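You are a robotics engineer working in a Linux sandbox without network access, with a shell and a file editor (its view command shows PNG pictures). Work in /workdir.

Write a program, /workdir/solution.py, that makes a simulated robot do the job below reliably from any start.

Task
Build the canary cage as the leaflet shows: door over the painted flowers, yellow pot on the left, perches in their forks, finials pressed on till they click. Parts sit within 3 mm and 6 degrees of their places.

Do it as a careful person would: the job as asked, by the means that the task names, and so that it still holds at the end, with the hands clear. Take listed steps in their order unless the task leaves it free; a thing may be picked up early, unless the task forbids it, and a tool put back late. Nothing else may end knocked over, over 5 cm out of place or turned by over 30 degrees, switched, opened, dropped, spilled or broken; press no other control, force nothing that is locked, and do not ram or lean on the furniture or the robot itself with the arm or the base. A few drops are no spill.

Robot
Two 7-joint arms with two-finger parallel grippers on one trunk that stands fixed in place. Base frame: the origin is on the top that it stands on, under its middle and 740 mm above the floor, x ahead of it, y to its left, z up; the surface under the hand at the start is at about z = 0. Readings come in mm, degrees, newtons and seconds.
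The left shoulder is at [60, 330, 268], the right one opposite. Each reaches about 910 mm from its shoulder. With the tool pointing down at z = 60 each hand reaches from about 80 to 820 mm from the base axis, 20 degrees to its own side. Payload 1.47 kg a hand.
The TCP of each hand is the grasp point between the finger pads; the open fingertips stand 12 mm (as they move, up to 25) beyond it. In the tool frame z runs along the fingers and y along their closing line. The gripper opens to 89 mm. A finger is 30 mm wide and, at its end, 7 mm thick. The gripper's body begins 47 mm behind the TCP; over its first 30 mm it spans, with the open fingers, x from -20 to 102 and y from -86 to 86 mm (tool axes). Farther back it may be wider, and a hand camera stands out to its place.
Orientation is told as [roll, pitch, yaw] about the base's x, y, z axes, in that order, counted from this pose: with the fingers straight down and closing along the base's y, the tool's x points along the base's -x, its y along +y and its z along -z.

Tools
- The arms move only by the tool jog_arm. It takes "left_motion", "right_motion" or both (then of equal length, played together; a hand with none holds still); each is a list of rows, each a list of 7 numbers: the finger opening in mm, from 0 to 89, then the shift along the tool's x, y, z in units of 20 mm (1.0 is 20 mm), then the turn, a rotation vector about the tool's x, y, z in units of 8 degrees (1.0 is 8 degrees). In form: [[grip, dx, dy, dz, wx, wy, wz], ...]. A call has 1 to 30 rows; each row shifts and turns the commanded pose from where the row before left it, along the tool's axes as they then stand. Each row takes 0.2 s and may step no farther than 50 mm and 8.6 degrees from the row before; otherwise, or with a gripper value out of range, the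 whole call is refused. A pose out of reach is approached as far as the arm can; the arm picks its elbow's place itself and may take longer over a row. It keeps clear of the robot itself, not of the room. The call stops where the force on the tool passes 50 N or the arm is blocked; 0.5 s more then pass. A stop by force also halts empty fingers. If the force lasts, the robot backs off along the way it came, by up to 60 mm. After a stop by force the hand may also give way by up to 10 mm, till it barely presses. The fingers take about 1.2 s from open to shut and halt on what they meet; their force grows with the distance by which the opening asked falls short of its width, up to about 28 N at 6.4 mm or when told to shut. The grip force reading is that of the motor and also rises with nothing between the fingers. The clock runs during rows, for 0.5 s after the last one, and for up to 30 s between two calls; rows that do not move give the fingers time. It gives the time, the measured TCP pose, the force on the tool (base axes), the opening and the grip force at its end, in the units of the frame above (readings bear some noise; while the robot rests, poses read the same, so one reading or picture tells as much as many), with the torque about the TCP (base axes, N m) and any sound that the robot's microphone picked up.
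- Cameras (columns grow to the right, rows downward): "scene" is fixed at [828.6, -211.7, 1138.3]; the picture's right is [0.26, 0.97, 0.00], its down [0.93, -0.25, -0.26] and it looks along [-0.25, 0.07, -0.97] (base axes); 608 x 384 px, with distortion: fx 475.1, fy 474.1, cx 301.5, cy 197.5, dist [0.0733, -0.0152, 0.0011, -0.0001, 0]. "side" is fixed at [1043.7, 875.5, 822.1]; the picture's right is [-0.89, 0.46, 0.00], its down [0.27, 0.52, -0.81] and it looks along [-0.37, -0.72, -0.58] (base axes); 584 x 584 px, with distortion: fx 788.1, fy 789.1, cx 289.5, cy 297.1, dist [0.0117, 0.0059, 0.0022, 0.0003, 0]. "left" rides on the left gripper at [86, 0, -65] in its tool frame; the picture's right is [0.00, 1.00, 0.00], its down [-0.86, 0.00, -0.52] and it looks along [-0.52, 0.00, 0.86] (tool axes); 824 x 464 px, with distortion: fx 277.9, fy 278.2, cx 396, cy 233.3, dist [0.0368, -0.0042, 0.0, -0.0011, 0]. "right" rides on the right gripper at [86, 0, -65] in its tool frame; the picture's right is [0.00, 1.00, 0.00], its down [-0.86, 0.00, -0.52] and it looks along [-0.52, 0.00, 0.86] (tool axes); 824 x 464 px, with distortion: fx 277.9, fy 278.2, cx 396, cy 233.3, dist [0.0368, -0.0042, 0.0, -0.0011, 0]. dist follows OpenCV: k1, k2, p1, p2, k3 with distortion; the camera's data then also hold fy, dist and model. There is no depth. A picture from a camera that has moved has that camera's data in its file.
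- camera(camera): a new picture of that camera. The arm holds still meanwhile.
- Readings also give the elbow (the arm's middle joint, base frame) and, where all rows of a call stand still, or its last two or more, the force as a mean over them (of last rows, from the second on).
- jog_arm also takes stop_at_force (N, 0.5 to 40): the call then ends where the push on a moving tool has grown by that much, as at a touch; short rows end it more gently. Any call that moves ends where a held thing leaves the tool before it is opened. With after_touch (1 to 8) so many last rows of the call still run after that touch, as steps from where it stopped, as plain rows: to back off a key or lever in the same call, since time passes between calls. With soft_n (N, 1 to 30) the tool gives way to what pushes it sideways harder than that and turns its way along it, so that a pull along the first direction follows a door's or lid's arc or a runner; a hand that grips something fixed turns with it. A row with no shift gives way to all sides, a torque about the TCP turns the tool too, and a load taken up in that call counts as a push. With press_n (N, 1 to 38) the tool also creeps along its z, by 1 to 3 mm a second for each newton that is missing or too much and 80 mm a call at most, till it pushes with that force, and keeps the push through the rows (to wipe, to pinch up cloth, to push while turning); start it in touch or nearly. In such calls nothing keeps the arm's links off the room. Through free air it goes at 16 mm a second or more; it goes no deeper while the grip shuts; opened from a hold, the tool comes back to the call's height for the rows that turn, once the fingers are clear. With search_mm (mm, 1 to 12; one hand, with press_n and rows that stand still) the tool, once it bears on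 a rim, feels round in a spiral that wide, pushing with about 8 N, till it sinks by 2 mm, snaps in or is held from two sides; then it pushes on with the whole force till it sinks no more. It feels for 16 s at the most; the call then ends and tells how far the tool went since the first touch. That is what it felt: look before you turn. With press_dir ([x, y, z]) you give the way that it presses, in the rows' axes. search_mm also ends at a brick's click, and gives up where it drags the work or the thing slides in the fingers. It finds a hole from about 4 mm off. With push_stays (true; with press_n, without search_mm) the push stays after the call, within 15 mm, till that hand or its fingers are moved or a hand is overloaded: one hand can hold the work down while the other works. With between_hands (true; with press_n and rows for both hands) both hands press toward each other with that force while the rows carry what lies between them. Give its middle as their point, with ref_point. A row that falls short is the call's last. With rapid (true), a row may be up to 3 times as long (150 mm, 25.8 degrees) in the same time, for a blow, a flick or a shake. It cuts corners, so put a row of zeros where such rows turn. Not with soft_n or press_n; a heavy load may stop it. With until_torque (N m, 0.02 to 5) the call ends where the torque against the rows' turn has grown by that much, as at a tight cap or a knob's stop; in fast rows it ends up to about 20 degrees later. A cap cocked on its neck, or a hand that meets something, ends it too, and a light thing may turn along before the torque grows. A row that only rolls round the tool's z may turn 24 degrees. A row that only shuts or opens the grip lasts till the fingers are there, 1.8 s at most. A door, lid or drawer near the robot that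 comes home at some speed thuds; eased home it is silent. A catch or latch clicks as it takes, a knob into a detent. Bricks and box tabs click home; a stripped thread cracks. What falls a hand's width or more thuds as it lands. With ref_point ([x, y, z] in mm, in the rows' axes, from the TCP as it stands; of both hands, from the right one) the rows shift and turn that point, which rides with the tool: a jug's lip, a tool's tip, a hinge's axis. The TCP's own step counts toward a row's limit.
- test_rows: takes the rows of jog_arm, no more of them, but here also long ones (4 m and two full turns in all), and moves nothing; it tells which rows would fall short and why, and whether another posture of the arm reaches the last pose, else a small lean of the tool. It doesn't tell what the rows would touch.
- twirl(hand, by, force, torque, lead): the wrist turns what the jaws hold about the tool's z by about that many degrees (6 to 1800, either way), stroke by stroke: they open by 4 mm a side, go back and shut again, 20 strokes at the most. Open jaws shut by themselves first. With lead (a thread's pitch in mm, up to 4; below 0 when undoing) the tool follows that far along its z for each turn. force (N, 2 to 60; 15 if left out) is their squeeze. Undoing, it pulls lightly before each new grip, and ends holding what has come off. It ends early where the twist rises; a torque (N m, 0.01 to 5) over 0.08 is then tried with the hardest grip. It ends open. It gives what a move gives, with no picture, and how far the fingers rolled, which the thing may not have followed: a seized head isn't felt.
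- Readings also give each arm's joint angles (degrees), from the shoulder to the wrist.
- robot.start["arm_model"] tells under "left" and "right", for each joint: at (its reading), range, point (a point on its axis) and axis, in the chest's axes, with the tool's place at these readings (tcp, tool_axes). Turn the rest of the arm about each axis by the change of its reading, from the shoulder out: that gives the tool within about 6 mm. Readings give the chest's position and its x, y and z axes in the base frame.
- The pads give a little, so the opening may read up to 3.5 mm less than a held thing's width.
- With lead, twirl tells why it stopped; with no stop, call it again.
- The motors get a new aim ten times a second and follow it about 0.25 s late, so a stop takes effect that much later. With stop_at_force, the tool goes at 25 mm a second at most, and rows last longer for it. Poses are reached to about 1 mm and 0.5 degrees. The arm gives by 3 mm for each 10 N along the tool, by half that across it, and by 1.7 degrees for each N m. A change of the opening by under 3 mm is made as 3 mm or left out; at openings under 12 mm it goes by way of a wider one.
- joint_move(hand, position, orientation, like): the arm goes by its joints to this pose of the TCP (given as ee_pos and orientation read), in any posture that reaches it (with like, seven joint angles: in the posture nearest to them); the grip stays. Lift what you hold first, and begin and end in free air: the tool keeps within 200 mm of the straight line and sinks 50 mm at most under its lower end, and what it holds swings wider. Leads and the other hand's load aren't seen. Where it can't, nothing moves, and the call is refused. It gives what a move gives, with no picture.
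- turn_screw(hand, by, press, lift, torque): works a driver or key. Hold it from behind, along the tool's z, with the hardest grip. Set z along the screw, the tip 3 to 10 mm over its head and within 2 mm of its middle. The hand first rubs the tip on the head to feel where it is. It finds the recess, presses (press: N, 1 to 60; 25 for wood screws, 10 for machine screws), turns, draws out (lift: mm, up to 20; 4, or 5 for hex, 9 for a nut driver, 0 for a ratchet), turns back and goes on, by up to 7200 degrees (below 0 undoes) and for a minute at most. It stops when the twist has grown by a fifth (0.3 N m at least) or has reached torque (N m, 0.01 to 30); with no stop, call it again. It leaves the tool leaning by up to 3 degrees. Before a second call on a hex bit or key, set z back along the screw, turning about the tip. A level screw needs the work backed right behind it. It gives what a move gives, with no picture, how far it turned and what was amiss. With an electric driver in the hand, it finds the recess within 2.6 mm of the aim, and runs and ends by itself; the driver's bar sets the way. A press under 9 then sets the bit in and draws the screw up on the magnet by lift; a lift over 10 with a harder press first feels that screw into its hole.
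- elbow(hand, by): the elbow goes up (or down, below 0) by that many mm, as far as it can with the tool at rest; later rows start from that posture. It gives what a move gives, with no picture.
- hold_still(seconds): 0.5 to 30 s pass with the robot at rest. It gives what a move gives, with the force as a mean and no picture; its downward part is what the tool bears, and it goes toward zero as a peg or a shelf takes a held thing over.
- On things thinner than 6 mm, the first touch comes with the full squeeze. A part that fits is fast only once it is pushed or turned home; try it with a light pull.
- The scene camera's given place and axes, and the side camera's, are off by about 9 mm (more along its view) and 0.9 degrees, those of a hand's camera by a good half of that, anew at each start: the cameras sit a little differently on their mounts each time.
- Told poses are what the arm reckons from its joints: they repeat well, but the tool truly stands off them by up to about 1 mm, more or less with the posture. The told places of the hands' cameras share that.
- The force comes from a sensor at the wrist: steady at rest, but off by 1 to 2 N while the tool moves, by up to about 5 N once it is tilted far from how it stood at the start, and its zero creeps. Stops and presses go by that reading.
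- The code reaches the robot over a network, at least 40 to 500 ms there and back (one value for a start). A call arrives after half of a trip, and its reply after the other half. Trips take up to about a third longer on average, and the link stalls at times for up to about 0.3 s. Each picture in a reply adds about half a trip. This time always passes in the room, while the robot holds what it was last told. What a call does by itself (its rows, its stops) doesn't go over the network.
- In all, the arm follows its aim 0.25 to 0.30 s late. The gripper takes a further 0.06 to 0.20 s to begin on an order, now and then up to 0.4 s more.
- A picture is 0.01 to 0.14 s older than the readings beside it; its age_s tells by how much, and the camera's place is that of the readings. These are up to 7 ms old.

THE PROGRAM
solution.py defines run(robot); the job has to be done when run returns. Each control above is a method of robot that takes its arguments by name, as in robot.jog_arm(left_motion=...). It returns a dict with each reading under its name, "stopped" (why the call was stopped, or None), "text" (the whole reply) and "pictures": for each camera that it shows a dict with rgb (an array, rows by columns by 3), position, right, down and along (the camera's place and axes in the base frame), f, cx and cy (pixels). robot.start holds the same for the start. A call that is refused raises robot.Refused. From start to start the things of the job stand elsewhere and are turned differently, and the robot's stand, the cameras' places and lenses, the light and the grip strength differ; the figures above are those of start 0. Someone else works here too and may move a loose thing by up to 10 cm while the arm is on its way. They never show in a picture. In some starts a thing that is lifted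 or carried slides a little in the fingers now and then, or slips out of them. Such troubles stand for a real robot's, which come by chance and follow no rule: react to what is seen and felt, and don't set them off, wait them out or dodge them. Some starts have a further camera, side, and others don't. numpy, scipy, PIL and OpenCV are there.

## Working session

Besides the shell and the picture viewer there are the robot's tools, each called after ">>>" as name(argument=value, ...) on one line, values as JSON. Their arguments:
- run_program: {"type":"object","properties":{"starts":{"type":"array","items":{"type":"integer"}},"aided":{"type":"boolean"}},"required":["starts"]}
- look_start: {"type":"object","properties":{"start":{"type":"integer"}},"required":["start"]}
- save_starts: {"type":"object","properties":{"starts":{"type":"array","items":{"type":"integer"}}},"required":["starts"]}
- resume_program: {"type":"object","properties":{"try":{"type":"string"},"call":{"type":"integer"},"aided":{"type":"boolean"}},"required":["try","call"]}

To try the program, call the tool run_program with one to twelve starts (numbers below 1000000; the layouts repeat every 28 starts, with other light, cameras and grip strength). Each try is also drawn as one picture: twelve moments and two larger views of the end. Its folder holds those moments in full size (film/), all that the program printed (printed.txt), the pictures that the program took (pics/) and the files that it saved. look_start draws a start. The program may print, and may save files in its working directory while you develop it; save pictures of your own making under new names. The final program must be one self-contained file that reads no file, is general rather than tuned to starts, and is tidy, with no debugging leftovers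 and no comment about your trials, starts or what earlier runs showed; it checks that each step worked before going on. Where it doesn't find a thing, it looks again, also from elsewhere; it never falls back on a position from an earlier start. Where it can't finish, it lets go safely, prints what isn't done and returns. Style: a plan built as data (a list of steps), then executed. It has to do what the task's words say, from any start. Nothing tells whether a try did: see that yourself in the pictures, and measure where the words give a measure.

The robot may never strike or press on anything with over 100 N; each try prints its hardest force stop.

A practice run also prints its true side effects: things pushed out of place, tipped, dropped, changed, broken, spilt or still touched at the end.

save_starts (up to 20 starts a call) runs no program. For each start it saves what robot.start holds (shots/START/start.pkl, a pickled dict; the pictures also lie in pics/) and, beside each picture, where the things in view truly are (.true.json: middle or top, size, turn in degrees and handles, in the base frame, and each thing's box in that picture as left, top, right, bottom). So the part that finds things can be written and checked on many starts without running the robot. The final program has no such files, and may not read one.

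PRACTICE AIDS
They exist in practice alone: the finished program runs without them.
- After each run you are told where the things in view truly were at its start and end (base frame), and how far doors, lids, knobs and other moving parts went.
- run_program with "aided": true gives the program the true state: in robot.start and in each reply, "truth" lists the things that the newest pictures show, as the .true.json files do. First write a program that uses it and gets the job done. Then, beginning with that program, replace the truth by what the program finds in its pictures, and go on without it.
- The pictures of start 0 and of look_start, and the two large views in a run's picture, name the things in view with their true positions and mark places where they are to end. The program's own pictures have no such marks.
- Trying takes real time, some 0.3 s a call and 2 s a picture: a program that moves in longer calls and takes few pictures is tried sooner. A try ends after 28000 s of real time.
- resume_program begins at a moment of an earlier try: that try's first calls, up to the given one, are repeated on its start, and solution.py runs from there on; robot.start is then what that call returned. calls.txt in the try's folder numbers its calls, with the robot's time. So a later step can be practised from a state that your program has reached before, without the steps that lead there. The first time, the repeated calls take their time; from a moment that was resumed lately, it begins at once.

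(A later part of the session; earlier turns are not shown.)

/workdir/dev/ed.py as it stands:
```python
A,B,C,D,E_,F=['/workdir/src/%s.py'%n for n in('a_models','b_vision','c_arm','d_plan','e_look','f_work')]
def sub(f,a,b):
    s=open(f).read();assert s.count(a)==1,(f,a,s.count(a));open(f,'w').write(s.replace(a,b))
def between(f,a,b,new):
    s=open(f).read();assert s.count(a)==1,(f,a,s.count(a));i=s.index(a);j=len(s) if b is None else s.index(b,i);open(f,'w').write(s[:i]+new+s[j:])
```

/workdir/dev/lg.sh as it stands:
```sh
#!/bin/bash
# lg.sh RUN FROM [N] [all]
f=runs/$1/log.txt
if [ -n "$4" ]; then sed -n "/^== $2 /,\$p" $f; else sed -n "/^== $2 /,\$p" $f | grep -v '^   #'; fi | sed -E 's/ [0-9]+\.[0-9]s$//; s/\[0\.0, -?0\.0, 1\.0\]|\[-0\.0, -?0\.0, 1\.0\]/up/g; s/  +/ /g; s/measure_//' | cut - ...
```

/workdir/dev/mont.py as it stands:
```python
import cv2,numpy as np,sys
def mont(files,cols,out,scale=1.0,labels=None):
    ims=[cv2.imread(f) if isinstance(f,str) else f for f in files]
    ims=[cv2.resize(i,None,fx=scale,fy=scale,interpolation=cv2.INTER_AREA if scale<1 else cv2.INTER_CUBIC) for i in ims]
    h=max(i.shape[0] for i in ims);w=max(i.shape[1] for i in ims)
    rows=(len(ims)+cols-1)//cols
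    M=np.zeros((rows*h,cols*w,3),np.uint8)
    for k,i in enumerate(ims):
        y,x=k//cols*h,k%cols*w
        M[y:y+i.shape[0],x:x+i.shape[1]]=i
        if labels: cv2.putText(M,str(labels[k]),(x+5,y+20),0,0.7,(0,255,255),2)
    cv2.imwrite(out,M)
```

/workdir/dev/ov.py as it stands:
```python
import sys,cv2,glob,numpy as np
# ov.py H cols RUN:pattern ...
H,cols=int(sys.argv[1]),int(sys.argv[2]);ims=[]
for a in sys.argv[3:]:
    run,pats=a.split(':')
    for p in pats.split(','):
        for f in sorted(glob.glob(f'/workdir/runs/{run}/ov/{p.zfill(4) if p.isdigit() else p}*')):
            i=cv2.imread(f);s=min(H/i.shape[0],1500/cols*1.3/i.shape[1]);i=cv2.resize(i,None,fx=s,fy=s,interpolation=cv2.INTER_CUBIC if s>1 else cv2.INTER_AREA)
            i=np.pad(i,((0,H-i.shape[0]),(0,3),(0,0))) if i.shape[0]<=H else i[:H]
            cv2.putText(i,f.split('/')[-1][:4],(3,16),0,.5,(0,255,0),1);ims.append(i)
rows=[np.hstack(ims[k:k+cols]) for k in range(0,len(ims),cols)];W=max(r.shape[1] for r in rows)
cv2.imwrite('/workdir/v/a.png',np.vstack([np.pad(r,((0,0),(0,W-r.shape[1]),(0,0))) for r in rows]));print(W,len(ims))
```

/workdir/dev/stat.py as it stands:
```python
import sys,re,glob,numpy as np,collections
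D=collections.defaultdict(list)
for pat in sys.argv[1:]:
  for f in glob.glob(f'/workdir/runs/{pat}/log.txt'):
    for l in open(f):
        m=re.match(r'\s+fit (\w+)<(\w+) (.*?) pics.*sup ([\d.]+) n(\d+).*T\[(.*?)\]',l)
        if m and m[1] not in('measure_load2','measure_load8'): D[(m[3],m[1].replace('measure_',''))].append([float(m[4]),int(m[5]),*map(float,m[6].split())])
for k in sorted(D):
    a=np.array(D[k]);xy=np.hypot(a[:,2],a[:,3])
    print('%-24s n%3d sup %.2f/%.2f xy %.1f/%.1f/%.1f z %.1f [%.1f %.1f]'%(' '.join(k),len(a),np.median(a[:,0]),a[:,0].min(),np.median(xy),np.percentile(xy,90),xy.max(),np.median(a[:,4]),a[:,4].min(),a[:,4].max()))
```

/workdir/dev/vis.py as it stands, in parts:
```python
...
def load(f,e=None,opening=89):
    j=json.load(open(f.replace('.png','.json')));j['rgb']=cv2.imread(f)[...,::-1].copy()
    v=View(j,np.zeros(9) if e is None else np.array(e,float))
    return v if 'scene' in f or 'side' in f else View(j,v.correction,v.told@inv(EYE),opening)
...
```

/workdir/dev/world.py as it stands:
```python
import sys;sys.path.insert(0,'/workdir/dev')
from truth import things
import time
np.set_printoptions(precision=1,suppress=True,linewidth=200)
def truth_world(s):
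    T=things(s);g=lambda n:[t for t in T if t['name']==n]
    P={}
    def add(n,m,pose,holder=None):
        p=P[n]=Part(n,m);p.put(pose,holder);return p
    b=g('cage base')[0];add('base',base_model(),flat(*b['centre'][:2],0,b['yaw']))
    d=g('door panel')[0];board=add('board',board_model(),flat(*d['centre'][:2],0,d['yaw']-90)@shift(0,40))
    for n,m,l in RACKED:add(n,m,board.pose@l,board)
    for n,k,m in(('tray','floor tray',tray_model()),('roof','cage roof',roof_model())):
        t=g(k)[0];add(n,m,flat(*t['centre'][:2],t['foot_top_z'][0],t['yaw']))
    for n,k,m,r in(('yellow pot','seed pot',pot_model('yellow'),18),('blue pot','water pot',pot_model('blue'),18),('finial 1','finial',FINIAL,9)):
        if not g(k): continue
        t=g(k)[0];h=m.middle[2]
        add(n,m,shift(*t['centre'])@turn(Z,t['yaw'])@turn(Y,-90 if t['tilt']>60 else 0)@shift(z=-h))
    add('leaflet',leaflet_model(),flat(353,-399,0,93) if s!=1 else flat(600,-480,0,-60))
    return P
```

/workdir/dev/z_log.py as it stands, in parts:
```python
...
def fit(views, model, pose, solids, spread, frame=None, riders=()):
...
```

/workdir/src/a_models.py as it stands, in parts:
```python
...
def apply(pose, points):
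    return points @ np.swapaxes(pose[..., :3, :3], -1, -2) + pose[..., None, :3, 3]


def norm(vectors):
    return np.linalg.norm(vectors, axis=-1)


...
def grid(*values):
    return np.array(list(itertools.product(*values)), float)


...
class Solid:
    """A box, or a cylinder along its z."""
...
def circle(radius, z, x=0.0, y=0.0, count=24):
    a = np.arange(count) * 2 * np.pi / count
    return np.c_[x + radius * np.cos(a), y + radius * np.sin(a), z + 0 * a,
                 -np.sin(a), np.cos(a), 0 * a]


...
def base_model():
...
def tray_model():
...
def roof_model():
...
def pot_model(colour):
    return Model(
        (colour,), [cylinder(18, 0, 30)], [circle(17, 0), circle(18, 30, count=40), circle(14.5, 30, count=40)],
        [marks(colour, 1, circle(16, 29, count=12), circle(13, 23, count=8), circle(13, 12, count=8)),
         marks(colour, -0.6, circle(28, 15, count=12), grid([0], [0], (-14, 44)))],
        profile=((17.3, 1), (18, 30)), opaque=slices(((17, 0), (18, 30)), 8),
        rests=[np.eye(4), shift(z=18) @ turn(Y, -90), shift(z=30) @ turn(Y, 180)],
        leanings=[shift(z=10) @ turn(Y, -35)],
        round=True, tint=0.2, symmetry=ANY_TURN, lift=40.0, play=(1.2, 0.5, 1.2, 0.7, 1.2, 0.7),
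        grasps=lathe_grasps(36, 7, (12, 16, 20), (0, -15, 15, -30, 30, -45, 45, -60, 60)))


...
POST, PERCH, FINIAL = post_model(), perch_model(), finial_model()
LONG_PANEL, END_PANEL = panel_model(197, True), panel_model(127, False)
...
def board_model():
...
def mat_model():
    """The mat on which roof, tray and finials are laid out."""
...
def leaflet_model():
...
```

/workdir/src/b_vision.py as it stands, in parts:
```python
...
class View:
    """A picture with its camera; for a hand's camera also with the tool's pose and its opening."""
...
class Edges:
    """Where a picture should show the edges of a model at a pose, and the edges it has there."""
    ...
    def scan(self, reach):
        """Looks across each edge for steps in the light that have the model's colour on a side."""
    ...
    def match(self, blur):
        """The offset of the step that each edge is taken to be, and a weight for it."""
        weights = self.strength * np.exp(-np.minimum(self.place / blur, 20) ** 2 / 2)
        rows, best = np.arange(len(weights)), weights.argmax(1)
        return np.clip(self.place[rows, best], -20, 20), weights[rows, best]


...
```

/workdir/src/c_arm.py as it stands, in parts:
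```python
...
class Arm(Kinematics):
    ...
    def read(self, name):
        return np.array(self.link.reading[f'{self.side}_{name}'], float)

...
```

```bash
cd /workdir && cat dev/t18.py | head -40; grep -l fits.pkl dev/*.py
```

```text
exec(''.join(open(f'/workdir/src/{f}.py').read() for f in('a_models','b_vision','c_arm','d_plan'))+open('/workdir/dev/world.py').read()+open('/workdir/dev/vis.py').read())
from mont import mont
import pickle
np.set_printoptions(precision=2)
def views(s,h,e=None,run='009'):
    return [load(f,e) for f in sorted(glob.glob(f'runs/{run}_start{s}/pics/*_{h}.png'))[1:]]
dev/z_log.py
```

```bash
cd /workdir && ls runs/023_start25/pics | grep png | sed -n '4,14p' | tr '\n' ' '; cat dev/vis.py | head -20; cat > dev/rp.py <<'EOF'
import glob,os,json,pickle,re,sys
os.chdir('/workdir')
exec(''.join(open(f).read() for f in sorted(glob.glob('/workdir/src/*.py'))))
np.set_printoptions(precision=2,suppress=True,linewidth=200)
def MODELS():
    return {'leaflet': leaflet_model(), 'base': base_model(), 'board': board_model(),'mat': mat_model(), 'roof': roof_model(), 'tray': tray_model(),'yellow pot': pot_model('yellow'), 'blue pot': pot_model('blue'),'post':POST,'back panel':LONG_PANEL,'end':END_PANEL,'perch':PERCH,'finial':FINIAL}
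M=MODELS()
def picture(run,k):
    f=glob.glob(f'runs/{run}/pics/{k:03d}_*.png')[0];p=json.load(open(f[:-3]+'json'));p['rgb']=cv2.imread(f)[...,::-1].copy();return p
def centre(model,pose):
    P = np.vstack([apply(s.pose, grid(*[(-h, h) for h in s.half])) for s in model.solids]); return apply(pose, ((P.min(0) + P.max(0)) / 2)[None])[0]
def recs(pat):
    for d in sorted(glob.glob(f'runs/{pat}')):
        run=d[5:];L=[l for l in open(d+'/log.txt') if l.startswith('  fit ')];f=open(d+'/fits.pkl','rb')
        for l in L:
            r=pickle.load(f);r['run']=run;r['line']=l;m=re.search(r'T\[(.*?)\]',l)
            r['true']=centre(M[r['name']],r['out'])+np.array(m[1].split(),float) if m and r['name'] in M else None
            r['n']=r['views'][-1][0] if r['views'] else 0
            yield r
def rviews(r): return [View(picture(r['run'],k),c,t,o) for n,k,c,t,o in r['views']]
def rsolids(r): return [Solid(*s) for s in r['solids']]
def refit(r,model=None,views=None,**k):
    a=dict(pose=r['pose'],solids=rsolids(r),spread=r['spread'],frame=r['frame'],riders=[(M[n],l) for n,l in r['riders']]);a.update(k)
    return fit(views or rviews(r),model or M[r['name']],**a)
def draw(v,items,solids=(),z=2,crop=True):
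    im=cv2.resize(v.picture['rgb'][...,::-1],None,fx=z,fy=z,interpolation=cv2.INTER_CUBIC);us=[]
    for m,p in items:
        E=Edges(v,m,p,list(solids)).scan(4);o,w=E.match(.6);us+=list(E.pixels)
        for u,ww in zip(E.pixels,w): cv2.circle(im,tuple(int(round(((a+.5)*z-.5)*8)) for a in u),8,(255,0,255) if ww>.4 else (0,255,255),-1,cv2.LINE_AA,3)
    if us and crop:
        lo=np.maximum(np.min(us,0)*z-70,0).astype(int);hi=(np.max(us,0)*z+70).astype(int);im=im[lo[1]:hi[1],lo[0]:hi[0]]
    return im
def show(ims,H=400,cols=3):
    ims=[cv2.resize(i,None,fx=min(H/i.shape[0],1500/cols/i.shape[1]),fy=min(H/i.shape[0],1500/cols/i.shape[1]),interpolation=cv2.INTER_AREA) for i in ims]
    ims=[np.pad(i[:H],((0,max(0,H-i.shape[0])),(0,3),(0,0))) for i in ims]
    rows=[np.hstack(ims[k:k+cols]) for k in range(0,len(ims),cols)];W=max(r.shape[1] for r in rows)
    cv2.imwrite('/workdir/v/a.png',np.vstack([np.pad(r,((0,0),(0,W-r.shape[1]),(0,0))) for r in rows]))
EOF
cat > /tmp/p1.py <<'EOF'
exec(open('/workdir/dev/rp.py').read())
import copy
R=[r for r in recs('023_*') if r['name'].endswith('pot') and r['who'] in('look_again','sits_right') and r['true'] is not None and 't0' in r['line'][-5:]]
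R=R[::2];V=[rviews(r) for r in R];print(len(R))
for ro,ri,top in ((18,14.5,30),(18,15,30),(18,15.5,30),(18.3,15,30),(18,15,30.5),(18.3,15.2,30)):
    E=[]
    for r,v in zip(R,V):
        m=copy.copy(M[r['name']]);m.edges=[circle(17,0),circle(ro,top,count=40),circle(ri,top,count=40)];m.profile=((17.3,1),(ro,top))
        f=refit(r,m,v,spread=(3,3,3,.5,.5,.5),frame=None);E.append([f.support,*(r['true']-centre(m,f.pose))])
    E=np.array(E);print(ro,ri,top,'sup',np.median(E[:,0]).round(2),'xy',np.median(norm(E[:,1:3])).round(2),'z',np.percentile(E[:,3],[10,50,90]))
EOF
python /tmp/p1.py
```

```text
000_side.png 006_scene.png 012_left.png 017_left.png 024_left.png 029_left.png 034_left.png 043_right.png 048_right.png 054_right.png 059_right.png import json,glob,sys,os
def load(f,e=None,opening=89):
    j=json.load(open(f.replace('.png','.json')));j['rgb']=cv2.imread(f)[...,::-1].copy()
    v=View(j,np.zeros(9) if e is None else np.array(e,float))
    return v if 'scene' in f or 'side' in f else View(j,v.correction,v.told@inv(EYE),opening)
def overlay(v,items,sc=1,box=None,solids=[]):
    im=cv2.resize(v.picture['rgb'][...,::-1],None,fx=sc,fy=sc,interpolation=cv2.INTER_CUBIC)
    for model,pose in items:
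        E=Edges(v,model,pose,solids).scan(4)
        if not len(E.points):continue
        o,w=E.match(.6)
        for u,ww in zip(E.pixels,w):
            cv2.circle(im,tuple(int(round(((a+.5)*sc-.5)*8)) for a in u),8,(255,0,255) if ww>.4 else (0,255,255) if ww>.15 else (0,0,255),-1,cv2.LINE_AA,3)
    if box is not None:
        b=[max(0,int(x*sc)) for x in box];im=im[b[1]:b[3],b[0]:b[2]]
    return im
def crop(v,model,pose,size=240,items=None,solids=[]):
    c=apply(pose,model.middle[None]);u=v.project(c)[0];r=model.size*.6*v.focal[0]/norm(c[0]-v.eye)*1.15
    u=np.clip(u,r,v.corner-r)
    return cv2.resize(overlay(v,[(model,pose)] if items is None else items,min(size/2/r,8),(*(u-r),*(u+r)),solids),(size,size))Traceback (most recent call last):
  File "/tmp/p1.py", line 4, in <module>
    R=R[::2];V=[rviews(r) for r in R];print(len(R))
                ~~~~~~^^^
  File "<string>", line 20, in rviews
  File "<string>", line 9, in picture
IndexError: list index out of range
```

```bash
cd /workdir && head -20 runs/023_start25/calls.txt | cut -c1-100; grep -o 'pics\[[0-9, ]*\]' runs/023_start25/log.txt | uniq | head -12 | tr '\n' ' '; ls runs/023_start25/pics | grep png | tr '\n' ' ' | cut -c1-900;  ls runs/023_start25/pics | tail -2
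```

```text
1 1.2 s jog_arm
2 4.8 s joint_move
3 6.0 s jog_arm
4 9.6 s joint_move
5 9.7 s camera
6 18.8 s joint_move
7 20.0 s joint_move
8 21.2 s joint_move
9 22.3 s hold_still
10 22.4 s camera
11 24.5 s joint_move
12 26.6 s joint_move
13 27.6 s hold_still
14 27.8 s camera
15 30.2 s joint_move
16 32.6 s joint_move
17 34.9 s joint_move
18 35.9 s hold_still
19 36.0 s camera
20 38.3 s joint_move
pics[5] pics[58] pics[64, 67] pics[73, 77] pics[80, 84] pics[89] pics[94] pics[99] pics[104] pics[108] pics[113] pics[116] 000_left.png 000_right.png 000_scene.png 000_side.png 006_scene.png 012_left.png 017_left.png 024_left.png 029_left.png 034_left.png 043_right.png 048_right.png 054_right.png 059_right.png 063_right.png 068_scene.png 073_right.png 080_left.png 084_left.png 091_right.png 096_right.png 100_right.png 104_right.png 110_right.png 116_right.png 122_right.png 127_right.png 131_right.png 137_right.png 140_right.png 145_right.png 150_right.png 157_left.png 161_left.png 168_left.png 173_left.png 182_left.png 188_left.png 191_left.png 196_left.png 200_left.png 206_left.png 210_left.png 215_left.png 220_left.png 227_right.png 232_right.png 235_right.png 238_right.png 241_right.png 245_right.png 252_left.png 255_left.png 259_left.png 264_left.png 275_left.png 280_left.png 283_left.png 288_left.png 293_left.png 298_left.png 301_left.png 306_left.png 315_left.png 322_left.png 327_left.png 330_left.png 
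858_right.json
858_right.png
```

```bash
cd /workdir && python - <<'EOF'
exec(open('dev/ed.py').read())
sub('/workdir/dev/rp.py',"f=glob.glob(f'runs/{run}/pics/{k:03d}_*.png')[0];","f=[f for f in sorted(glob.glob(f'runs/{run}/pics/*.png'),key=lambda f:int(os.path.basename(f).split('_')[0])) if '/000_' not in f][k-1];")
EOF
python /tmp/p1.py
```

```text
32
18 14.5 30 sup 0.62 xy 1.41 z [-3.76 -2.94 -1.71]
18 15 30 sup 0.73 xy 0.97 z [-1.59 -0.17  0.95]
18 15.5 30 sup 0.54 xy 2.41 z [-0.31  2.29  4.45]
18.3 15 30 sup 0.7 xy 0.96 z [-1.24  0.14  1.41]
18 15 30.5 sup 0.74 xy 1.0 z [-0.45  0.39  1.55]
18.3 15.2 30 sup 0.71 xy 1.46 z [-0.24  1.21  2.23]
```

```bash
cd /workdir && sed -i 's/circle(14.5, 30, count=40)/circle(15, 30, count=40)/' src/a_models.py && W=175 dev/lg.sh 023_start2 12 200 all | grep -v -E 'load2|load8|joi' | cut -c1-165 | head -60
```

```text
== 12 back panel fitted call 373 real 947
 LEG back panel right final c3.3 at[ 28. 0. 145.6] z[0.0, 0.0, -1.0] (529.2 100.8 14.7|-85.1|up)>(534.7 -241.3 34.2|5.9|up)
 > take
 #374 t617 jog r3 [ 642.1 -247.6 229.6] w20.5 F[-0.3 0.3 0.1] j3=-1 
 fit look_again<take back panel pics[380] sup 0.49 n132 d[ 1.9 0.2 -0.4 0.5 -0.5 0. ] -> (529.5 99.0 14.3|-85.1|[-0.01, 0.01, 1.0]) 0.1s T[ 0.1 0.8 -0.4] t0
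 #381 t628 jog r1 [530.5 73.1 215.7] w20.5 F[-0.1 -0.2 -0.3] j3=-1 
 #382 t631 jog r10 [530.7 72.4 169.3] w20.5 F[-0.2 0.1 -0.5] j3=-1 {'stop_at_force': 6.0} 
 #383 t633 jog r5 [531. 72.6 160.7] w20.5 F[ 0. 0. -0.2] j3=-1 {'stop_at_force': 6.0} 
 fit look_again<take back panel pics[385] sup 0.49 n115 d[-0.8 -0.7 0.3 -0.3 0.8 -0. ] -> (528.8 99.7 14.6|-85.1|up) 0.1s T[ 0.4 1. -0.6] t0
 #386 t636 jog r3 [531. 72.5 160.6] w6.0 F[-0.2 -0.2 -0.1] j3=-1 
 #387 t638 jog r4 [530.7 72.1 191. ] w6.0 F[ 0.1 -0.3 -0.9] j3=-1 
 > put
 #388 t641 jog r8 [512.3 56.1 390.9] w6.0 F[-0.1 -0.3 -0.3] j3=-1 
 #391 t646 jog r2 [ 561.1 -238.5 347.9] w6.0 F[ 0.2 0.2 -1. ] j3=0 
 #392 t647 jog r2 [ 531.4 -241.4 348.6] w6.0 F[-0.1 -0.3 -0.9] j3=0 
 fit load1<aim back panel pics[394] sup 0.41 n79 d[-1.8 0.5 -0.1 0.7 -0.3 0.3] -> (502.2 -243.5 203.0|5.6|[0.01, -0.01, 1.0]) 0.1s T[ 0. 0.1 -1. ] t0
 fit cage<aim base pics[394] sup 0.71 n383 d[ 0.1 0.4 -0.1 -0. 0.2 0.1] -> (527.5 -171.5 -0.1|-174.0|up) 0.3s T[0.4 0.5 0.1] t0
 #395 t651 jog r2 [ 562.2 -238.8 348. ] w6.0 F[ 0. -0.2 -0.8] j3=0 
 > lower
 #396 t652 jog r1 [ 562.5 -238.6 326.6] w6.0 F[-0.5 -0.2 -0.7] j3=0 
 #397 t656 jog r13 [ 563. -238.3 312.2] w6.0 F[1.4 0.1 0.3] j3=0 {'stop_at_force': 6.0} stopped in row 13 (right hand): the force on the tool changed by as much as w
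 < lower False
 #398 t657 jog r5 [ 562.1 -238.4 348.2] w6.0 F[-0.2 0.1 -0.8] j3=0 
 #399 t658 jog r2 [ 531.1 -241.5 348. ] w6.0 F[-0.1 -0.3 -0.5] j3=1 
 fit load1<aim back panel pics[401] sup 0.37 n79 d[-0.2 0.4 0.1 0.7 -0.1 0.4] -> (502.3 -242.7 202.1|5.9|[0.02, -0.02, 1.0]) 0.1s T[-5.7 -0.2 1.8] t5
 fit cage<aim base pics[401] sup 0.69 n364 d[ 0.3 0. 0.1 -0. 0.2 0. ] -> (527.7 -171.5 0.1|-174.0|up) 0.4s T[ 0.2 0.5 -0.1] t0
 #402 t662 jog r2 [ 561.6 -238.4 348. ] w6.0 F[ 0. 0. -0.4] j3=0 
 > lower
 #403 t663 jog r1 [ 561.4 -238.3 326.7] w6.0 F[0. 0.2 1.6] j3=0 
 #404 t666 jog r13 [ 562.1 -238.6 310.8] w6.0 F[ 0.3 -0.5 0.2] j3=0 {'stop_at_force': 6.0} stopped in row 13 (right hand): the force on the tool changed by as much a
 < lower False
 #405 t668 jog r5 [ 560.8 -238.1 347.8] w6.0 F[ 0.1 0.1 -0.8] j3=1 
 #406 t670 jog r2 [ 531.5 -241.2 347.3] w6.0 F[ 0. -0.3 -0.5] j3=1 
 fit load1<aim back panel pics[408] sup 0.46 n68 d[ 0.7 0. -0.8 0.6 -0.9 0.6] -> (503.8 -243.3 202.6|5.5|[0.02, -0.01, 1.0]) 0.1s T[-13.3 -2.3 7.4] t12
 fit cage<aim base pics[408] sup 0.70 n382 d[ 0.2 0. -0.2 0. 0.2 -0. ] -> (527.9 -171.4 -0.2|-174.0|up) 0.4s T[0. 0.4 0.2] t0
 #409 t673 jog r2 [ 529.7 -241.1 349.2] w6.0 F[ 0.1 0. -0.3] j3=1 
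 fit load1<aim back panel pics[411] sup 0.55 n59 d[-0.2 0.1 0. 0. -0. -0.1] -> (504.2 -244.0 201.2|6.2|up) 0.1s T[-5.6 -0.7 5.8] t5
 fit cage<aim base pics[411] sup 0.73 n418 d[-0.6 0.1 0. -0. 0.2 0. ] -> (527.3 -171.4 0.0|-174.0|up) 0.4s T[ 0.7 0.4 -0. ] t0
 #412 t676 jog r2 [ 560. -238. 350.1] w6.0 F[-0.1 0.3 -0.3] j3=1 
 > lower
 #413 t677 jog r1 [ 559.8 -237.7 327.9] w6.0 F[-0.3 0. -0.5] j3=1 
 #414 t680 jog r13 [ 560.2 -237.7 311.1] w6.0 F[3. 0.3 4.5] j3=1 {'stop_at_force': 6.0} 
 #415 t687 jog r30 [ 561.9 -238.1 205.5] w6.0 F[5. 0.3 5.1] j3=1 {'stop_at_force': 12.0} stopped in row 30 (right hand): the force on the tool changed by as much as 
 < lower False
 #416 t692 jog r18 [ 557. -238. 345.4] w6.0 F[-0.5 -0.3 -0.9] j3=2 
 #417 t693 jog r2 [ 525.1 -241.2 346.6] w6.0 F[ 0. 0.3 -0.2] j3=2 
 fit load1<aim back panel pics[419] sup 0.42 n61 d[ 1.9 0.4 -0.2 -0.2 -0.2 0.4] -> (504.6 -243.8 198.1|5.7|[-0.02, -0.0, 1.0]) 0.1s 
 fit cage<aim base pics[419] sup 0.70 n423 d[-0.3 -1.3 -0. 0. 0.2 -0.6] -> (526.9 -172.7 -0.0|-174.6|up) 0.3s T[0. 0.7 0. ] t0
 #420 t696 jog r1 [ 528.3 -243.3 349.7] w6.0 F[-0.1 0.2 -0.6] j3=2 
 fit load1<aim back panel pics[422] sup 0.41 n58 d[ 2.8 -0.1 0.6 -0.3 0.3 0.6] -> (506.8 -245.5 200.6|5.0|[-0.01, 0.0, 1.0]) 0.1s 
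 fit cage<aim base pics[422] sup 0.68 n438 d[-0. 0. 0.1 0. 0.2 0. ] -> (526.9 -172.6 0.1|-174.6|up) 0.4s T[ 0.1 0.6 -0.1] t0
 #423 t699 jog r3 [ 533. -242.8 354.3] w6.0 F[0.1 0.7 0.1] j3=2 
 fit load1<aim back panel pics[425] sup 0.49 n54 d[ 0. 0.1 0.3 -0. 0.2 -0.1] -> (504.6 -247.3 202.1|5.4|[0.0, 0.01, 1.0]) 0.1s 
 fit cage<aim base pics[425] sup 0.67 n377 d[-0.4 0.2 0.3 0. 0.1 -0. ] -> (526.4 -172.4 0.3|-174.6|up) 0.4s T[ 0.5 0.4 -0.3] t0
 #426 t703 jog r2 [ 562.4 -239.7 355. ] w6.0 F[0.1 0.3 0.4] j3=2 
 > lower
 #427 t704 jog r1 [ 562.5 -239.6 332.5] w6.0 F[-0.1 0.1 0.3] j3=2 
 #428 t707 jog r13 [ 562.5 -239.6 313.1] w6.0 F[0.5 0.7 0.7] j3=2 {'stop_at_force': 6.0} 
 #429 t711 jog r30 [ 563.4 -240.1 260.3] w6.0 F[-0.2 0.6 0.5] j3=2 {'stop_at_force': 12.0} stopped in row 18 (right hand): the force on the tool changed by as much a
 < lower False
```

```bash
cd /workdir && python dev/ov.py 520 3 023_start2:0394_measure_load1,0401_measure_load1,0408_measure_load1; sed -n '/^== 12 /,$p' runs/023_start2/log.txt | grep -E 'load[128]' | cut -c1-170 | head -9
```

```text
401 3
  fit measure_load1<aim back panel pics[394] sup 0.41 n79 d[-1.8  0.5 -0.1  0.7 -0.3  0.3] -> (502.2 -243.5 203.0|5.6|[0.01, -0.01, 1.0]) 0.1s T[ 0.   0.1 -1. ] t0
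  fit measure_load2<aim back panel pics[394] sup 0.50 n78 d[-2.1  0.3  3.1  0.7 -0.3  0.3] -> (501.9 -243.3 199.8|5.6|[0.01, -0.01, 1.0]) 0.1s T[ 0.3 -0.1  2.2] t0
  fit measure_load8<aim back panel pics[394] sup 0.50 n81 d[-3.6  0.2  5.1  0.8  0.3  0.3] -> (501.7 -243.2 197.5|5.6|[-0.0, -0.01, 1.0]) 0.1s T[ 1.2 -0.1  4.4] t0
  fit measure_load1<aim back panel pics[401] sup 0.37 n79 d[-0.2  0.4  0.1  0.7 -0.1  0.4] -> (502.3 -242.7 202.1|5.9|[0.02, -0.02, 1.0]) 0.1s T[-5.7 -0.2  1.8] t5
  fit measure_load2<aim back panel pics[401] sup 0.49 n68 d[-1.5  0.3  2.   0.8 -4.2  0.1] -> (491.9 -243.7 202.6|6.3|[0.09, -0.01, 1.0]) 0.1s T[-0.2  0.4  1.5] t5
  fit measure_load8<aim back panel pics[401] sup 0.49 n68 d[-1.5  0.4  2.1  0.9 -4.2  0. ] -> (491.8 -243.6 202.5|6.3|[0.09, -0.01, 1.0]) 0.1s T[-0.1  0.4  1.7] t5
  fit measure_load1<aim back panel pics[408] sup 0.46 n68 d[ 0.7  0.  -0.8  0.6 -0.9  0.6] -> (503.8 -243.3 202.6|5.5|[0.02, -0.01, 1.0]) 0.1s T[-13.3  -2.3   7.4] t12
  fit measure_load2<aim back panel pics[408] sup 0.60 n60 d[-0.9  0.2  2.   0.7 -7.2  0.5] -> (488.3 -244.9 203.7|5.6|[0.13, 0.0, 0.99]) 0.1s T[-5.4 -1.4  6.8] t12
  fit measure_load1<aim back panel pics[411] sup 0.55 n59 d[-0.2  0.1  0.   0.  -0.  -0.1] -> (504.2 -244.0 201.2|6.2|[0.0, -0.0, 1.0]) 0.1s T[-5.6 -0.7  5.8] t5
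```

View /workdir/v/a.png

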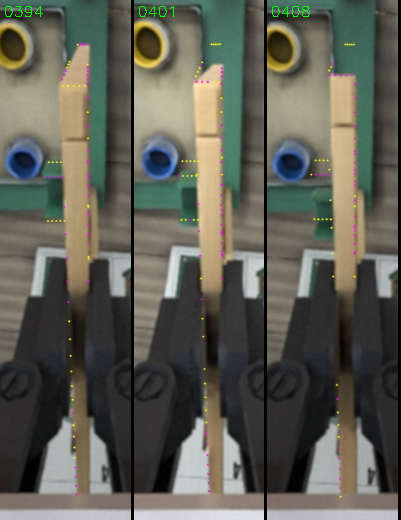

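```bash
cd /workdir && W=175 dev/lg.sh 023_start7 14 200 all | grep -v -E 'load2|load8|joi' | cut -c1-165 | head -24; echo; W=175 dev/lg.sh 023_start4 15 200 all | grep -v -E 'load2|load8|joi' | cut -c1-165 | head -30; grep cage runs/023_start4/log.txt | sed -E 's/.*pics/pics/; s/\|\[.*\]\)/)/' | tail -12
```

```text
== 14 end panel fitted call 389 real 940
 LEG end panel 2 right final c4.6 at[ 27.8 0. 132.7] z[-0.17, 0.0, -0.98] (471.9 141.9 14.0|-90.2|up)>(708.1 -187.7 34.5|-104.7|up)
 > take
 fit look_again<take end pics[395] sup 0.69 n86 d[-1.1 -1.8 -0.1 -0. -0.3 0.1] -> (473.7 140.8 13.9|89.9|up) 0.1s T[-1.7 -0.7 0.1] t0
 #396 t651 jog r1 [473.7 102.8 201.2] w20.0 F[0. 0.5 0. ] j3=-1 
 #397 t654 jog r10 [473.2 111.4 154.6] w20.0 F[ 0.1 0.4 -0.1] j3=-1 {'stop_at_force': 6.0} 
 #398 t655 jog r5 [473.5 112.7 146.7] w20.0 F[0. 0.4 0. ] j3=-1 {'stop_at_force': 6.0} 
 fit look_again<take end pics[400] sup 0.54 n84 d[ 0.2 -0.3 -0. -0.2 0.3 -0.3] -> (474.0 141.0 13.9|89.6|up) 0.1s T[-1.8 -1.3 0.1] t0
 #401 t659 jog r3 [473.6 112.7 146.7] w5.6 F[ 0.2 0.1 -0.1] j3=-0 
 #402 t660 jog r4 [473.7 113. 177. ] w5.6 F[ 0.2 0.3 -0.3] j3=-1 
 > put
 #403 t662 jog r7 [473.1 112.9 377. ] w5.6 F[ 0.2 0.1 -0.7] j3=-1 
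 #405 t667 jog r3 [ 701. -215.4 335.4] w5.6 F[ 0.1 0.4 -0.2] j3=-2 
 !! NoWay the right arm does not reach that far
 > recover
 #406 t668 jog r1 [ 700.7 -215.8 345. ] w5.6 F[ 0.2 0.3 -0.5] j3=-2 
 > put
 fit load1<aim end pics[412] sup 0.62 n54 d[ 2.1 -1.2 0.7 -0.1 0.5 0. ] -> (474.1 138.8 48.6|-90.1|[0.01, 0.0, 1.0]) 0.1s T[-1.6 0.9 1.4] t0
 #413 t677 jog r1 [473.6 114.4 182.9] w5.6 F[ 0.2 0.2 -0.5] j3=1 
 > lower
 #414 t678 jog r1 [473.4 114.5 169. ] w5.6 F[ 0.1 0.4 -0.1] j3=1 
 #415 t681 jog r16 [473.4 114.1 159.3] w5.6 F[-0.2 0.2 1.1] j3=1 {'stop_at_force': 6.0} stopped in row 11 (right hand): the force on the tool changed by as much as w
 fit load1<lower end pics[417] sup 0.46 n49 d[ 0.6 -1.2 0.6 -0. 0. 0.1] -> (474.0 144.8 26.6|-90.2|[0.01, -0.02, 1.0]) 0.1s T[-1.4 -0.5 0.4] t1
 < lower True

== 15 door panel fitted call 443 real 1084
 LEG door panel right final c3.7 at[-28. 0. 145.6] z[0.0, 0.0, -1.0] (573.8 94.8 14.4|90.2|up)>(660.1 -170.1 34.8|89.8|up)
 > take
 fit look_again<take back panel pics[447] sup 0.58 n126 d[-0.4 -2.4 0. -0.2 0.6 -0.5] -> (576.2 94.5 14.4|89.7|[-0.0, 0.01, 1.0]) 0.1s T[ 0.9 -0.2 -0.4] t0
 #448 t776 jog r1 [576. 68. 215.2] w20.0 F[-0.3 -0.2 -0.1] j3=-2 
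 #449 t778 jog r10 [576.3 68.1 169.6] w20.0 F[-0.2 -0.1 0.1] j3=-2 {'stop_at_force': 6.0} 
 #450 t780 jog r5 [575.7 67.6 160.7] w20.0 F[-0.1 0.2 0.2] j3=-2 {'stop_at_force': 6.0} 
 fit look_again<take back panel pics[452] sup 0.48 n133 d[-0.7 0.4 0.4 0.2 0.3 0. ] -> (575.7 93.8 14.8|89.7|[0.0, 0.01, 1.0]) 0.1s T[ 1.1 0.2 -0.8] t0
 #453 t784 jog r3 [575.7 67.6 160.9] w6.1 F[-0.2 0.1 0.1] j3=-2 
 #454 t786 jog r4 [575.9 68.1 190.2] w6.1 F[-0.1 0.3 -0.9] j3=-2 
 > put
 #455 t789 jog r10 [528.2 31.3 389.4] w6.1 F[-0.1 0.2 -1. ] j3=-3 
 #457 t791 jog r3 [ 659.9 -198.6 349.2] w6.1 F[ 0. 0. -0.4] j3=-2 
 #458 t793 jog r2 [ 659.9 -168.8 348.3] w6.1 F[ 0.1 -0.1 -0.2] j3=-1 
 fit load1<aim back panel pics[460] sup 0.54 n91 d[-0.6 -0.5 1.9 0.4 -0.2 0.6] -> (662.0 -139.9 201.2|89.4|[-0.01, -0.0, 1.0]) 0.1s T[ 0.7 -1. 0.8] t0
 fit cage<aim base pics[460] sup 0.66 n322 d[ 0. 0.2 0.9 -0.2 0.2 0.1] -> (590.1 -169.7 0.9|89.9|up) 0.2s T[-0.2 -0.3 -0.9] t0
 #461 t796 jog r2 [ 660.1 -198.3 351.1] w6.1 F[-0.1 0.3 -0.7] j3=-2 
 > lower
 #462 t797 jog r1 [ 660.3 -198.2 328.9] w6.1 F[ 0. -0.1 0. ] j3=-2 
 #463 t800 jog r13 [ 660.4 -199.6 312.2] w6.1 F[ 0.1 -1.7 3.8] j3=-2 {'stop_at_force': 6.0} 
 #464 t804 jog r30 [ 662.4 -212.3 261.1] w6.1 F[-0.8 -4.8 1.4] j3=-3 {'stop_at_force': 12.0} stopped in row 17 (right hand): the force on the tool changed by as much
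 < lower False
 #465 t808 jog r12 [ 662.5 -207.9 350.9] w6.1 F[ 0.3 0.1 -0.9] j3=-3 
 #466 t809 jog r2 [ 660.2 -164.3 350.1] w6.1 F[ 0.1 -0.2 -0.6] j3=-2 
 fit load1<aim back panel pics[468] sup 0.24 n92 d[-0.8 -0.8 0. -0.3 -0.2 0.4] -> (659.1 -134.6 205.4|89.8|[0.01, -0.0, 1.0]) 0.1s T[ 1.9 15.8 17.5] t22
 fit cage<aim base pics[468] sup 0.33 n312 d[ 1.9 2.6 0.7 0.1 -0.1 0.6] -> (592.1 -167.1 0.7|90.5|up) 0.2s T[ 4.9 3.1 -0.7] t0
 !! Trouble the cage is not where it was
 > recover
 !! NoWay the right arm does not reach that far
pics[324] sup 0.72 n196 d[-0.2 -0.4  0.5  0.2  0.1  0.1] -> (589.3 -170.0 0.5|90.2) 0.1s T[ 0.6  0.1 -0.5] t0
pics[345] sup 0.69 n270 d[ 1.2 -0.   0.2  0.1  0.  -0.4] -> (590.6 -170.0 0.2|89.9) 0.2s T[-0.6  0.1 -0.2] t0
pics[356] sup 0.73 n263 d[-0.2  0.1  0.2  0.1 -0.  -0. ] -> (590.4 -169.9 0.2|89.8) 0.2s T[-0.4 -0.1 -0.2] t0
pics[376] sup 0.72 n392 d[ 0.1 -0.6  0.2  0.2  0.2  0.1] -> (590.4 -170.4 0.2|89.9) 0.2s T[-0.5  0.4 -0.2] t0
pics[386] sup 0.71 n461 d[ 0.4 -0.3  0.5  0.2  0.1 -0. ] -> (590.8 -170.6 0.5|89.8) 0.3s T[-0.8  0.7 -0.5] t0
pics[406] sup 0.70 n468 d[-0.6  0.6  1.1 -0.1  0.1  0. ] -> (590.2 -170.1 1.1|89.8) 0.2s T[-0.2  0.1 -1.1] t0
pics[416] sup 0.67 n478 d[ 0.6  0.1  1.3 -0.  -0.1  0.1] -> (590.8 -170.0 1.3|89.9) 0.3s T[-0.7  0.  -1.3] t0
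pics[433] sup 0.70 n401 d[-0.7  0.2  0.5  0.1  0.  -0.1] -> (590.0 -169.7 0.5|89.8) 0.2s T[-0.1 -0.2 -0.5] t0
pics[443] sup 0.67 n446 d[ 0.1 -0.2  0.6  0.  -0.1 -0. ] -> (590.2 -169.9 0.6|89.8) 0.3s T[-0.1 -0.1 -0.6] t0
pics[460] sup 0.66 n322 d[ 0.   0.2  0.9 -0.2  0.2  0.1] -> (590.1 -169.7 0.9|89.9) 0.2s T[-0.2 -0.3 -0.9] t0
pics[468] sup 0.33 n312 d[ 1.9  2.6  0.7  0.1 -0.1  0.6] -> (592.1 -167.1 0.7|90.5) 0.2s T[ 4.9  3.1 -0.7] t0
 !! Trouble the cage is not where it was
```

```bash
cd /workdir && W=175 dev/lg.sh 023_start0 14 400 all | grep -v -E 'load2|load8|joi|jog r[0-9]+ .*j3=-?[0-9]+ $|cage<aim' | cut -c1-150 | sed -n '1,200p' | awk '/^== 15/{exit} {print}' | tail -52
```

```text
 > lower
 #787 t1141 jog r18 [ 668.5 -165. 294.3] w5.7 F[-0.1 3.2 6.1] j3=2 {'stop_at_force': 6.0} 
 #788 t1144 jog r30 [ 668.5 -158.1 261.2] w5.7 F[-0.4 3.6 3.7] j3=2 {'stop_at_force': 12.0} stopped in row 13 (right hand): the force on the tool chan
 < lower False
 fit load1<aim end pics[792] sup 0.35 n34 d[ 0.3 -0.3 0.1 -0.3 -0. -0.2] -> (671.0 -197.8 200.1|-85.3|[0.01, 0.0, 1.0]) 0.1s 
 > lower
 #795 t1155 jog r13 [ 670.1 -171.1 297.8] w5.7 F[-0.1 0.7 1. ] j3=3 {'stop_at_force': 6.0} stopped in row 13 (right hand): the force on the tool chang
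 < lower False
 fit load1<aim end pics[799] sup 0.41 n31 d[-1.7 -0.1 0.1 -0.4 0.1 -0.1] -> (670.2 -198.1 203.0|-85.3|[0.01, -0.0, 1.0]) 0.1s 
 fit load1<aim end pics[802] sup 0.41 n36 d[ 0.6 -0.2 0.1 -0. -0. -0.1] -> (670.4 -194.5 202.9|-85.3|up) 0.1s 
 > lower
 #805 t1167 jog r13 [ 669.9 -175.6 303.2] w5.7 F[ 0.1 -0.2 0.9] j3=3 {'stop_at_force': 6.0} 
 #806 t1170 jog r30 [ 669.6 -171.5 263.6] w5.7 F[-0.4 3.6 3.2] j3=4 {'stop_at_force': 12.0} stopped in row 15 (right hand): the force on the tool chan
 < lower False
 fit load1<aim end pics[810] sup 0.52 n59 d[-1.1 -0.4 -0. 0.1 -0. -0.3] -> (669.4 -199.0 200.9|-85.8|[0.01, -0.0, 1.0]) 0.1s 
 fit load1<aim end pics[813] sup 0.56 n58 d[-0.8 -0.4 -0. 0.1 -0.2 -0.3] -> (670.6 -198.7 201.0|-86.3|[0.01, 0.0, 1.0]) 0.1s 
 fit load1<aim end pics[816] sup 0.53 n35 d[ 1.7 -0.2 -0. 0. -0. -0.1] -> (670.7 -195.7 200.8|-86.4|[0.01, -0.01, 1.0]) 0.1s 
 > lower
 #819 t1186 jog r13 [ 670.2 -176.8 303.9] w5.7 F[-0.3 0.1 0.8] j3=4 {'stop_at_force': 6.0} 
 #820 t1190 jog r30 [ 670.4 -170. 263.1] w5.7 F[-0.6 3.4 2.9] j3=4 {'stop_at_force': 12.0} stopped in row 15 (right hand): the force on the tool chang
 < lower False
 !! Trouble the end panel 2 does not go in
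 > recover
 > put
 fit load1<aim end pics[829] sup 0.64 n35 d[ 0.8 -0.1 0.2 0.1 0.7 -0.2] -> (475.4 144.9 47.6|-87.9|[-0.01, -0.0, 1.0]) 0.1s 
 > lower
 #832 t1208 jog r16 [474. 133.6 150.9] w5.7 F[-0.1 -0.4 0.4] j3=1 {'stop_at_force': 6.0} 
 fit load1<lower end pics[834] sup 0.75 n20 d[ 0.7 -0.2 0. -0. -0. -0.1] -> (474.4 142.9 11.1|-88.0|[-0.01, 0.02, 1.0]) 0.1s 
 < lower True
 > locate
 recognise end pics[842, 846] r15 0.47/0.32/148(479.9 129.9 13.7|-88.1|[0.01, -0.0, 1.0]) 0.46/0.31/146(478.5 165.6 -0.6|92.1|[0.01, 0.0, 1.0]) 0.45/0
 recognise end pics[849, 853] r140 0.46/0.29/157(482.9 134.7 -0.7|-87.9|[0.0, -0.01, 1.0]) 0.36/0.29/146(471.5 144.7 2.3|-90.7|[0.17, -0.21, 0.96]) 0.
 recognise end pics[860, 863] r45 1.04/0.65/91(459.4 -171.1 33.8|94.4|up) 0.96/0.64/101(459.6 -171.3 33.8|94.2|[-0.0, 0.01, 1.0]) 0.74/0.46/36(465.5 -
 LEG end panel 2 right final c4.1 at[ 0.2 -0. 132.7] z[0.17, -0.0, -0.98] (459.4 -171.1 33.8|-85.6|up)>(669.3 -164.2 35.3|94.3|up)
 > take
 fit look_again<take end pics[868] sup 0.77 n42 d[-0.4 -0. -0. 0. -0.1 0. ] -> (459.1 -171.1 33.8|94.4|up) 0.1s T[ 0.1 -10. 0.2] t0
 #870 t1261 jog r10 [ 458.7 -170.2 175.7] w19.9 F[ 0. -0.1 0.7] j3=-2 {'stop_at_force': 6.0} 
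 #871 t1263 jog r5 [ 458.7 -171.6 166.7] w19.9 F[0.1 0. 0.7] j3=-2 {'stop_at_force': 6.0} 
 fit look_again<take end pics[873] sup 0.74 n10 d[-0.4 -0. 0. 0. -0. -0. ] -> (458.7 -171.2 33.8|94.4|up) 0.1s T[ 0.6 -10. 0.2] t0
 > put
 fit load1<aim end pics[882] sup 0.42 n69 d[-0.9 0.2 -0.2 -0.2 -0.1 -0.3] -> (665.9 -133.5 203.7|94.8|up) 0.1s T[-0.2 7.7 -0.7] t0
 fit load1<aim end pics[885] sup 0.63 n66 d[-1.2 -0.1 -0.4 0.1 0.7 -0.2] -> (666.8 -134.3 203.1|94.5|[0.0, 0.01, 1.0]) 0.1s T[-0. 1.8 -3.1] t0
 > lower
 #888 t1285 jog r13 [ 670.2 -172.6 292. ] w5.7 F[-0.1 -0.4 0.5] j3=-2 {'stop_at_force': 6.0} 
 #889 t1292 jog r30 [ 670.9 -172. 176.1] w5.7 F[-0.3 -1.4 1.1] j3=-2 {'stop_at_force': 12.0} 
 #890 t1293 jog r1 [ 670.9 -172.1 172.6] w5.7 F[-0.7 -1.6 1. ] j3=-2 {'stop_at_force': 12.0} 
 #891 t1295 jog r6 [ 671.2 -171.7 166.8] w5.7 F[-1. -0.5 5.2] j3=-2 {'stop_at_force': 6.0} 
 < lower True
 > sits_right
 fit cage<sits_right base pics[895] sup 0.64 n446 d[ 0.1 -1.1 0.9 0. -0.1 -0.1] -> (565.2 -172.4 0.9|4.3|up) 0.4s T[-1.2 0.4 -0.9] t0
 fit sits_right<g end pics[895] sup 0.60 n46 d[ 1.8 0.1 -0.1 0.3 -1. 0.1] -> (672.9 -164.1 35.1|94.3|[-0.02, -0.01, 1.0]) 0.1s T[-2.5 2.5 -1.1] t0
 < sits_right True
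```

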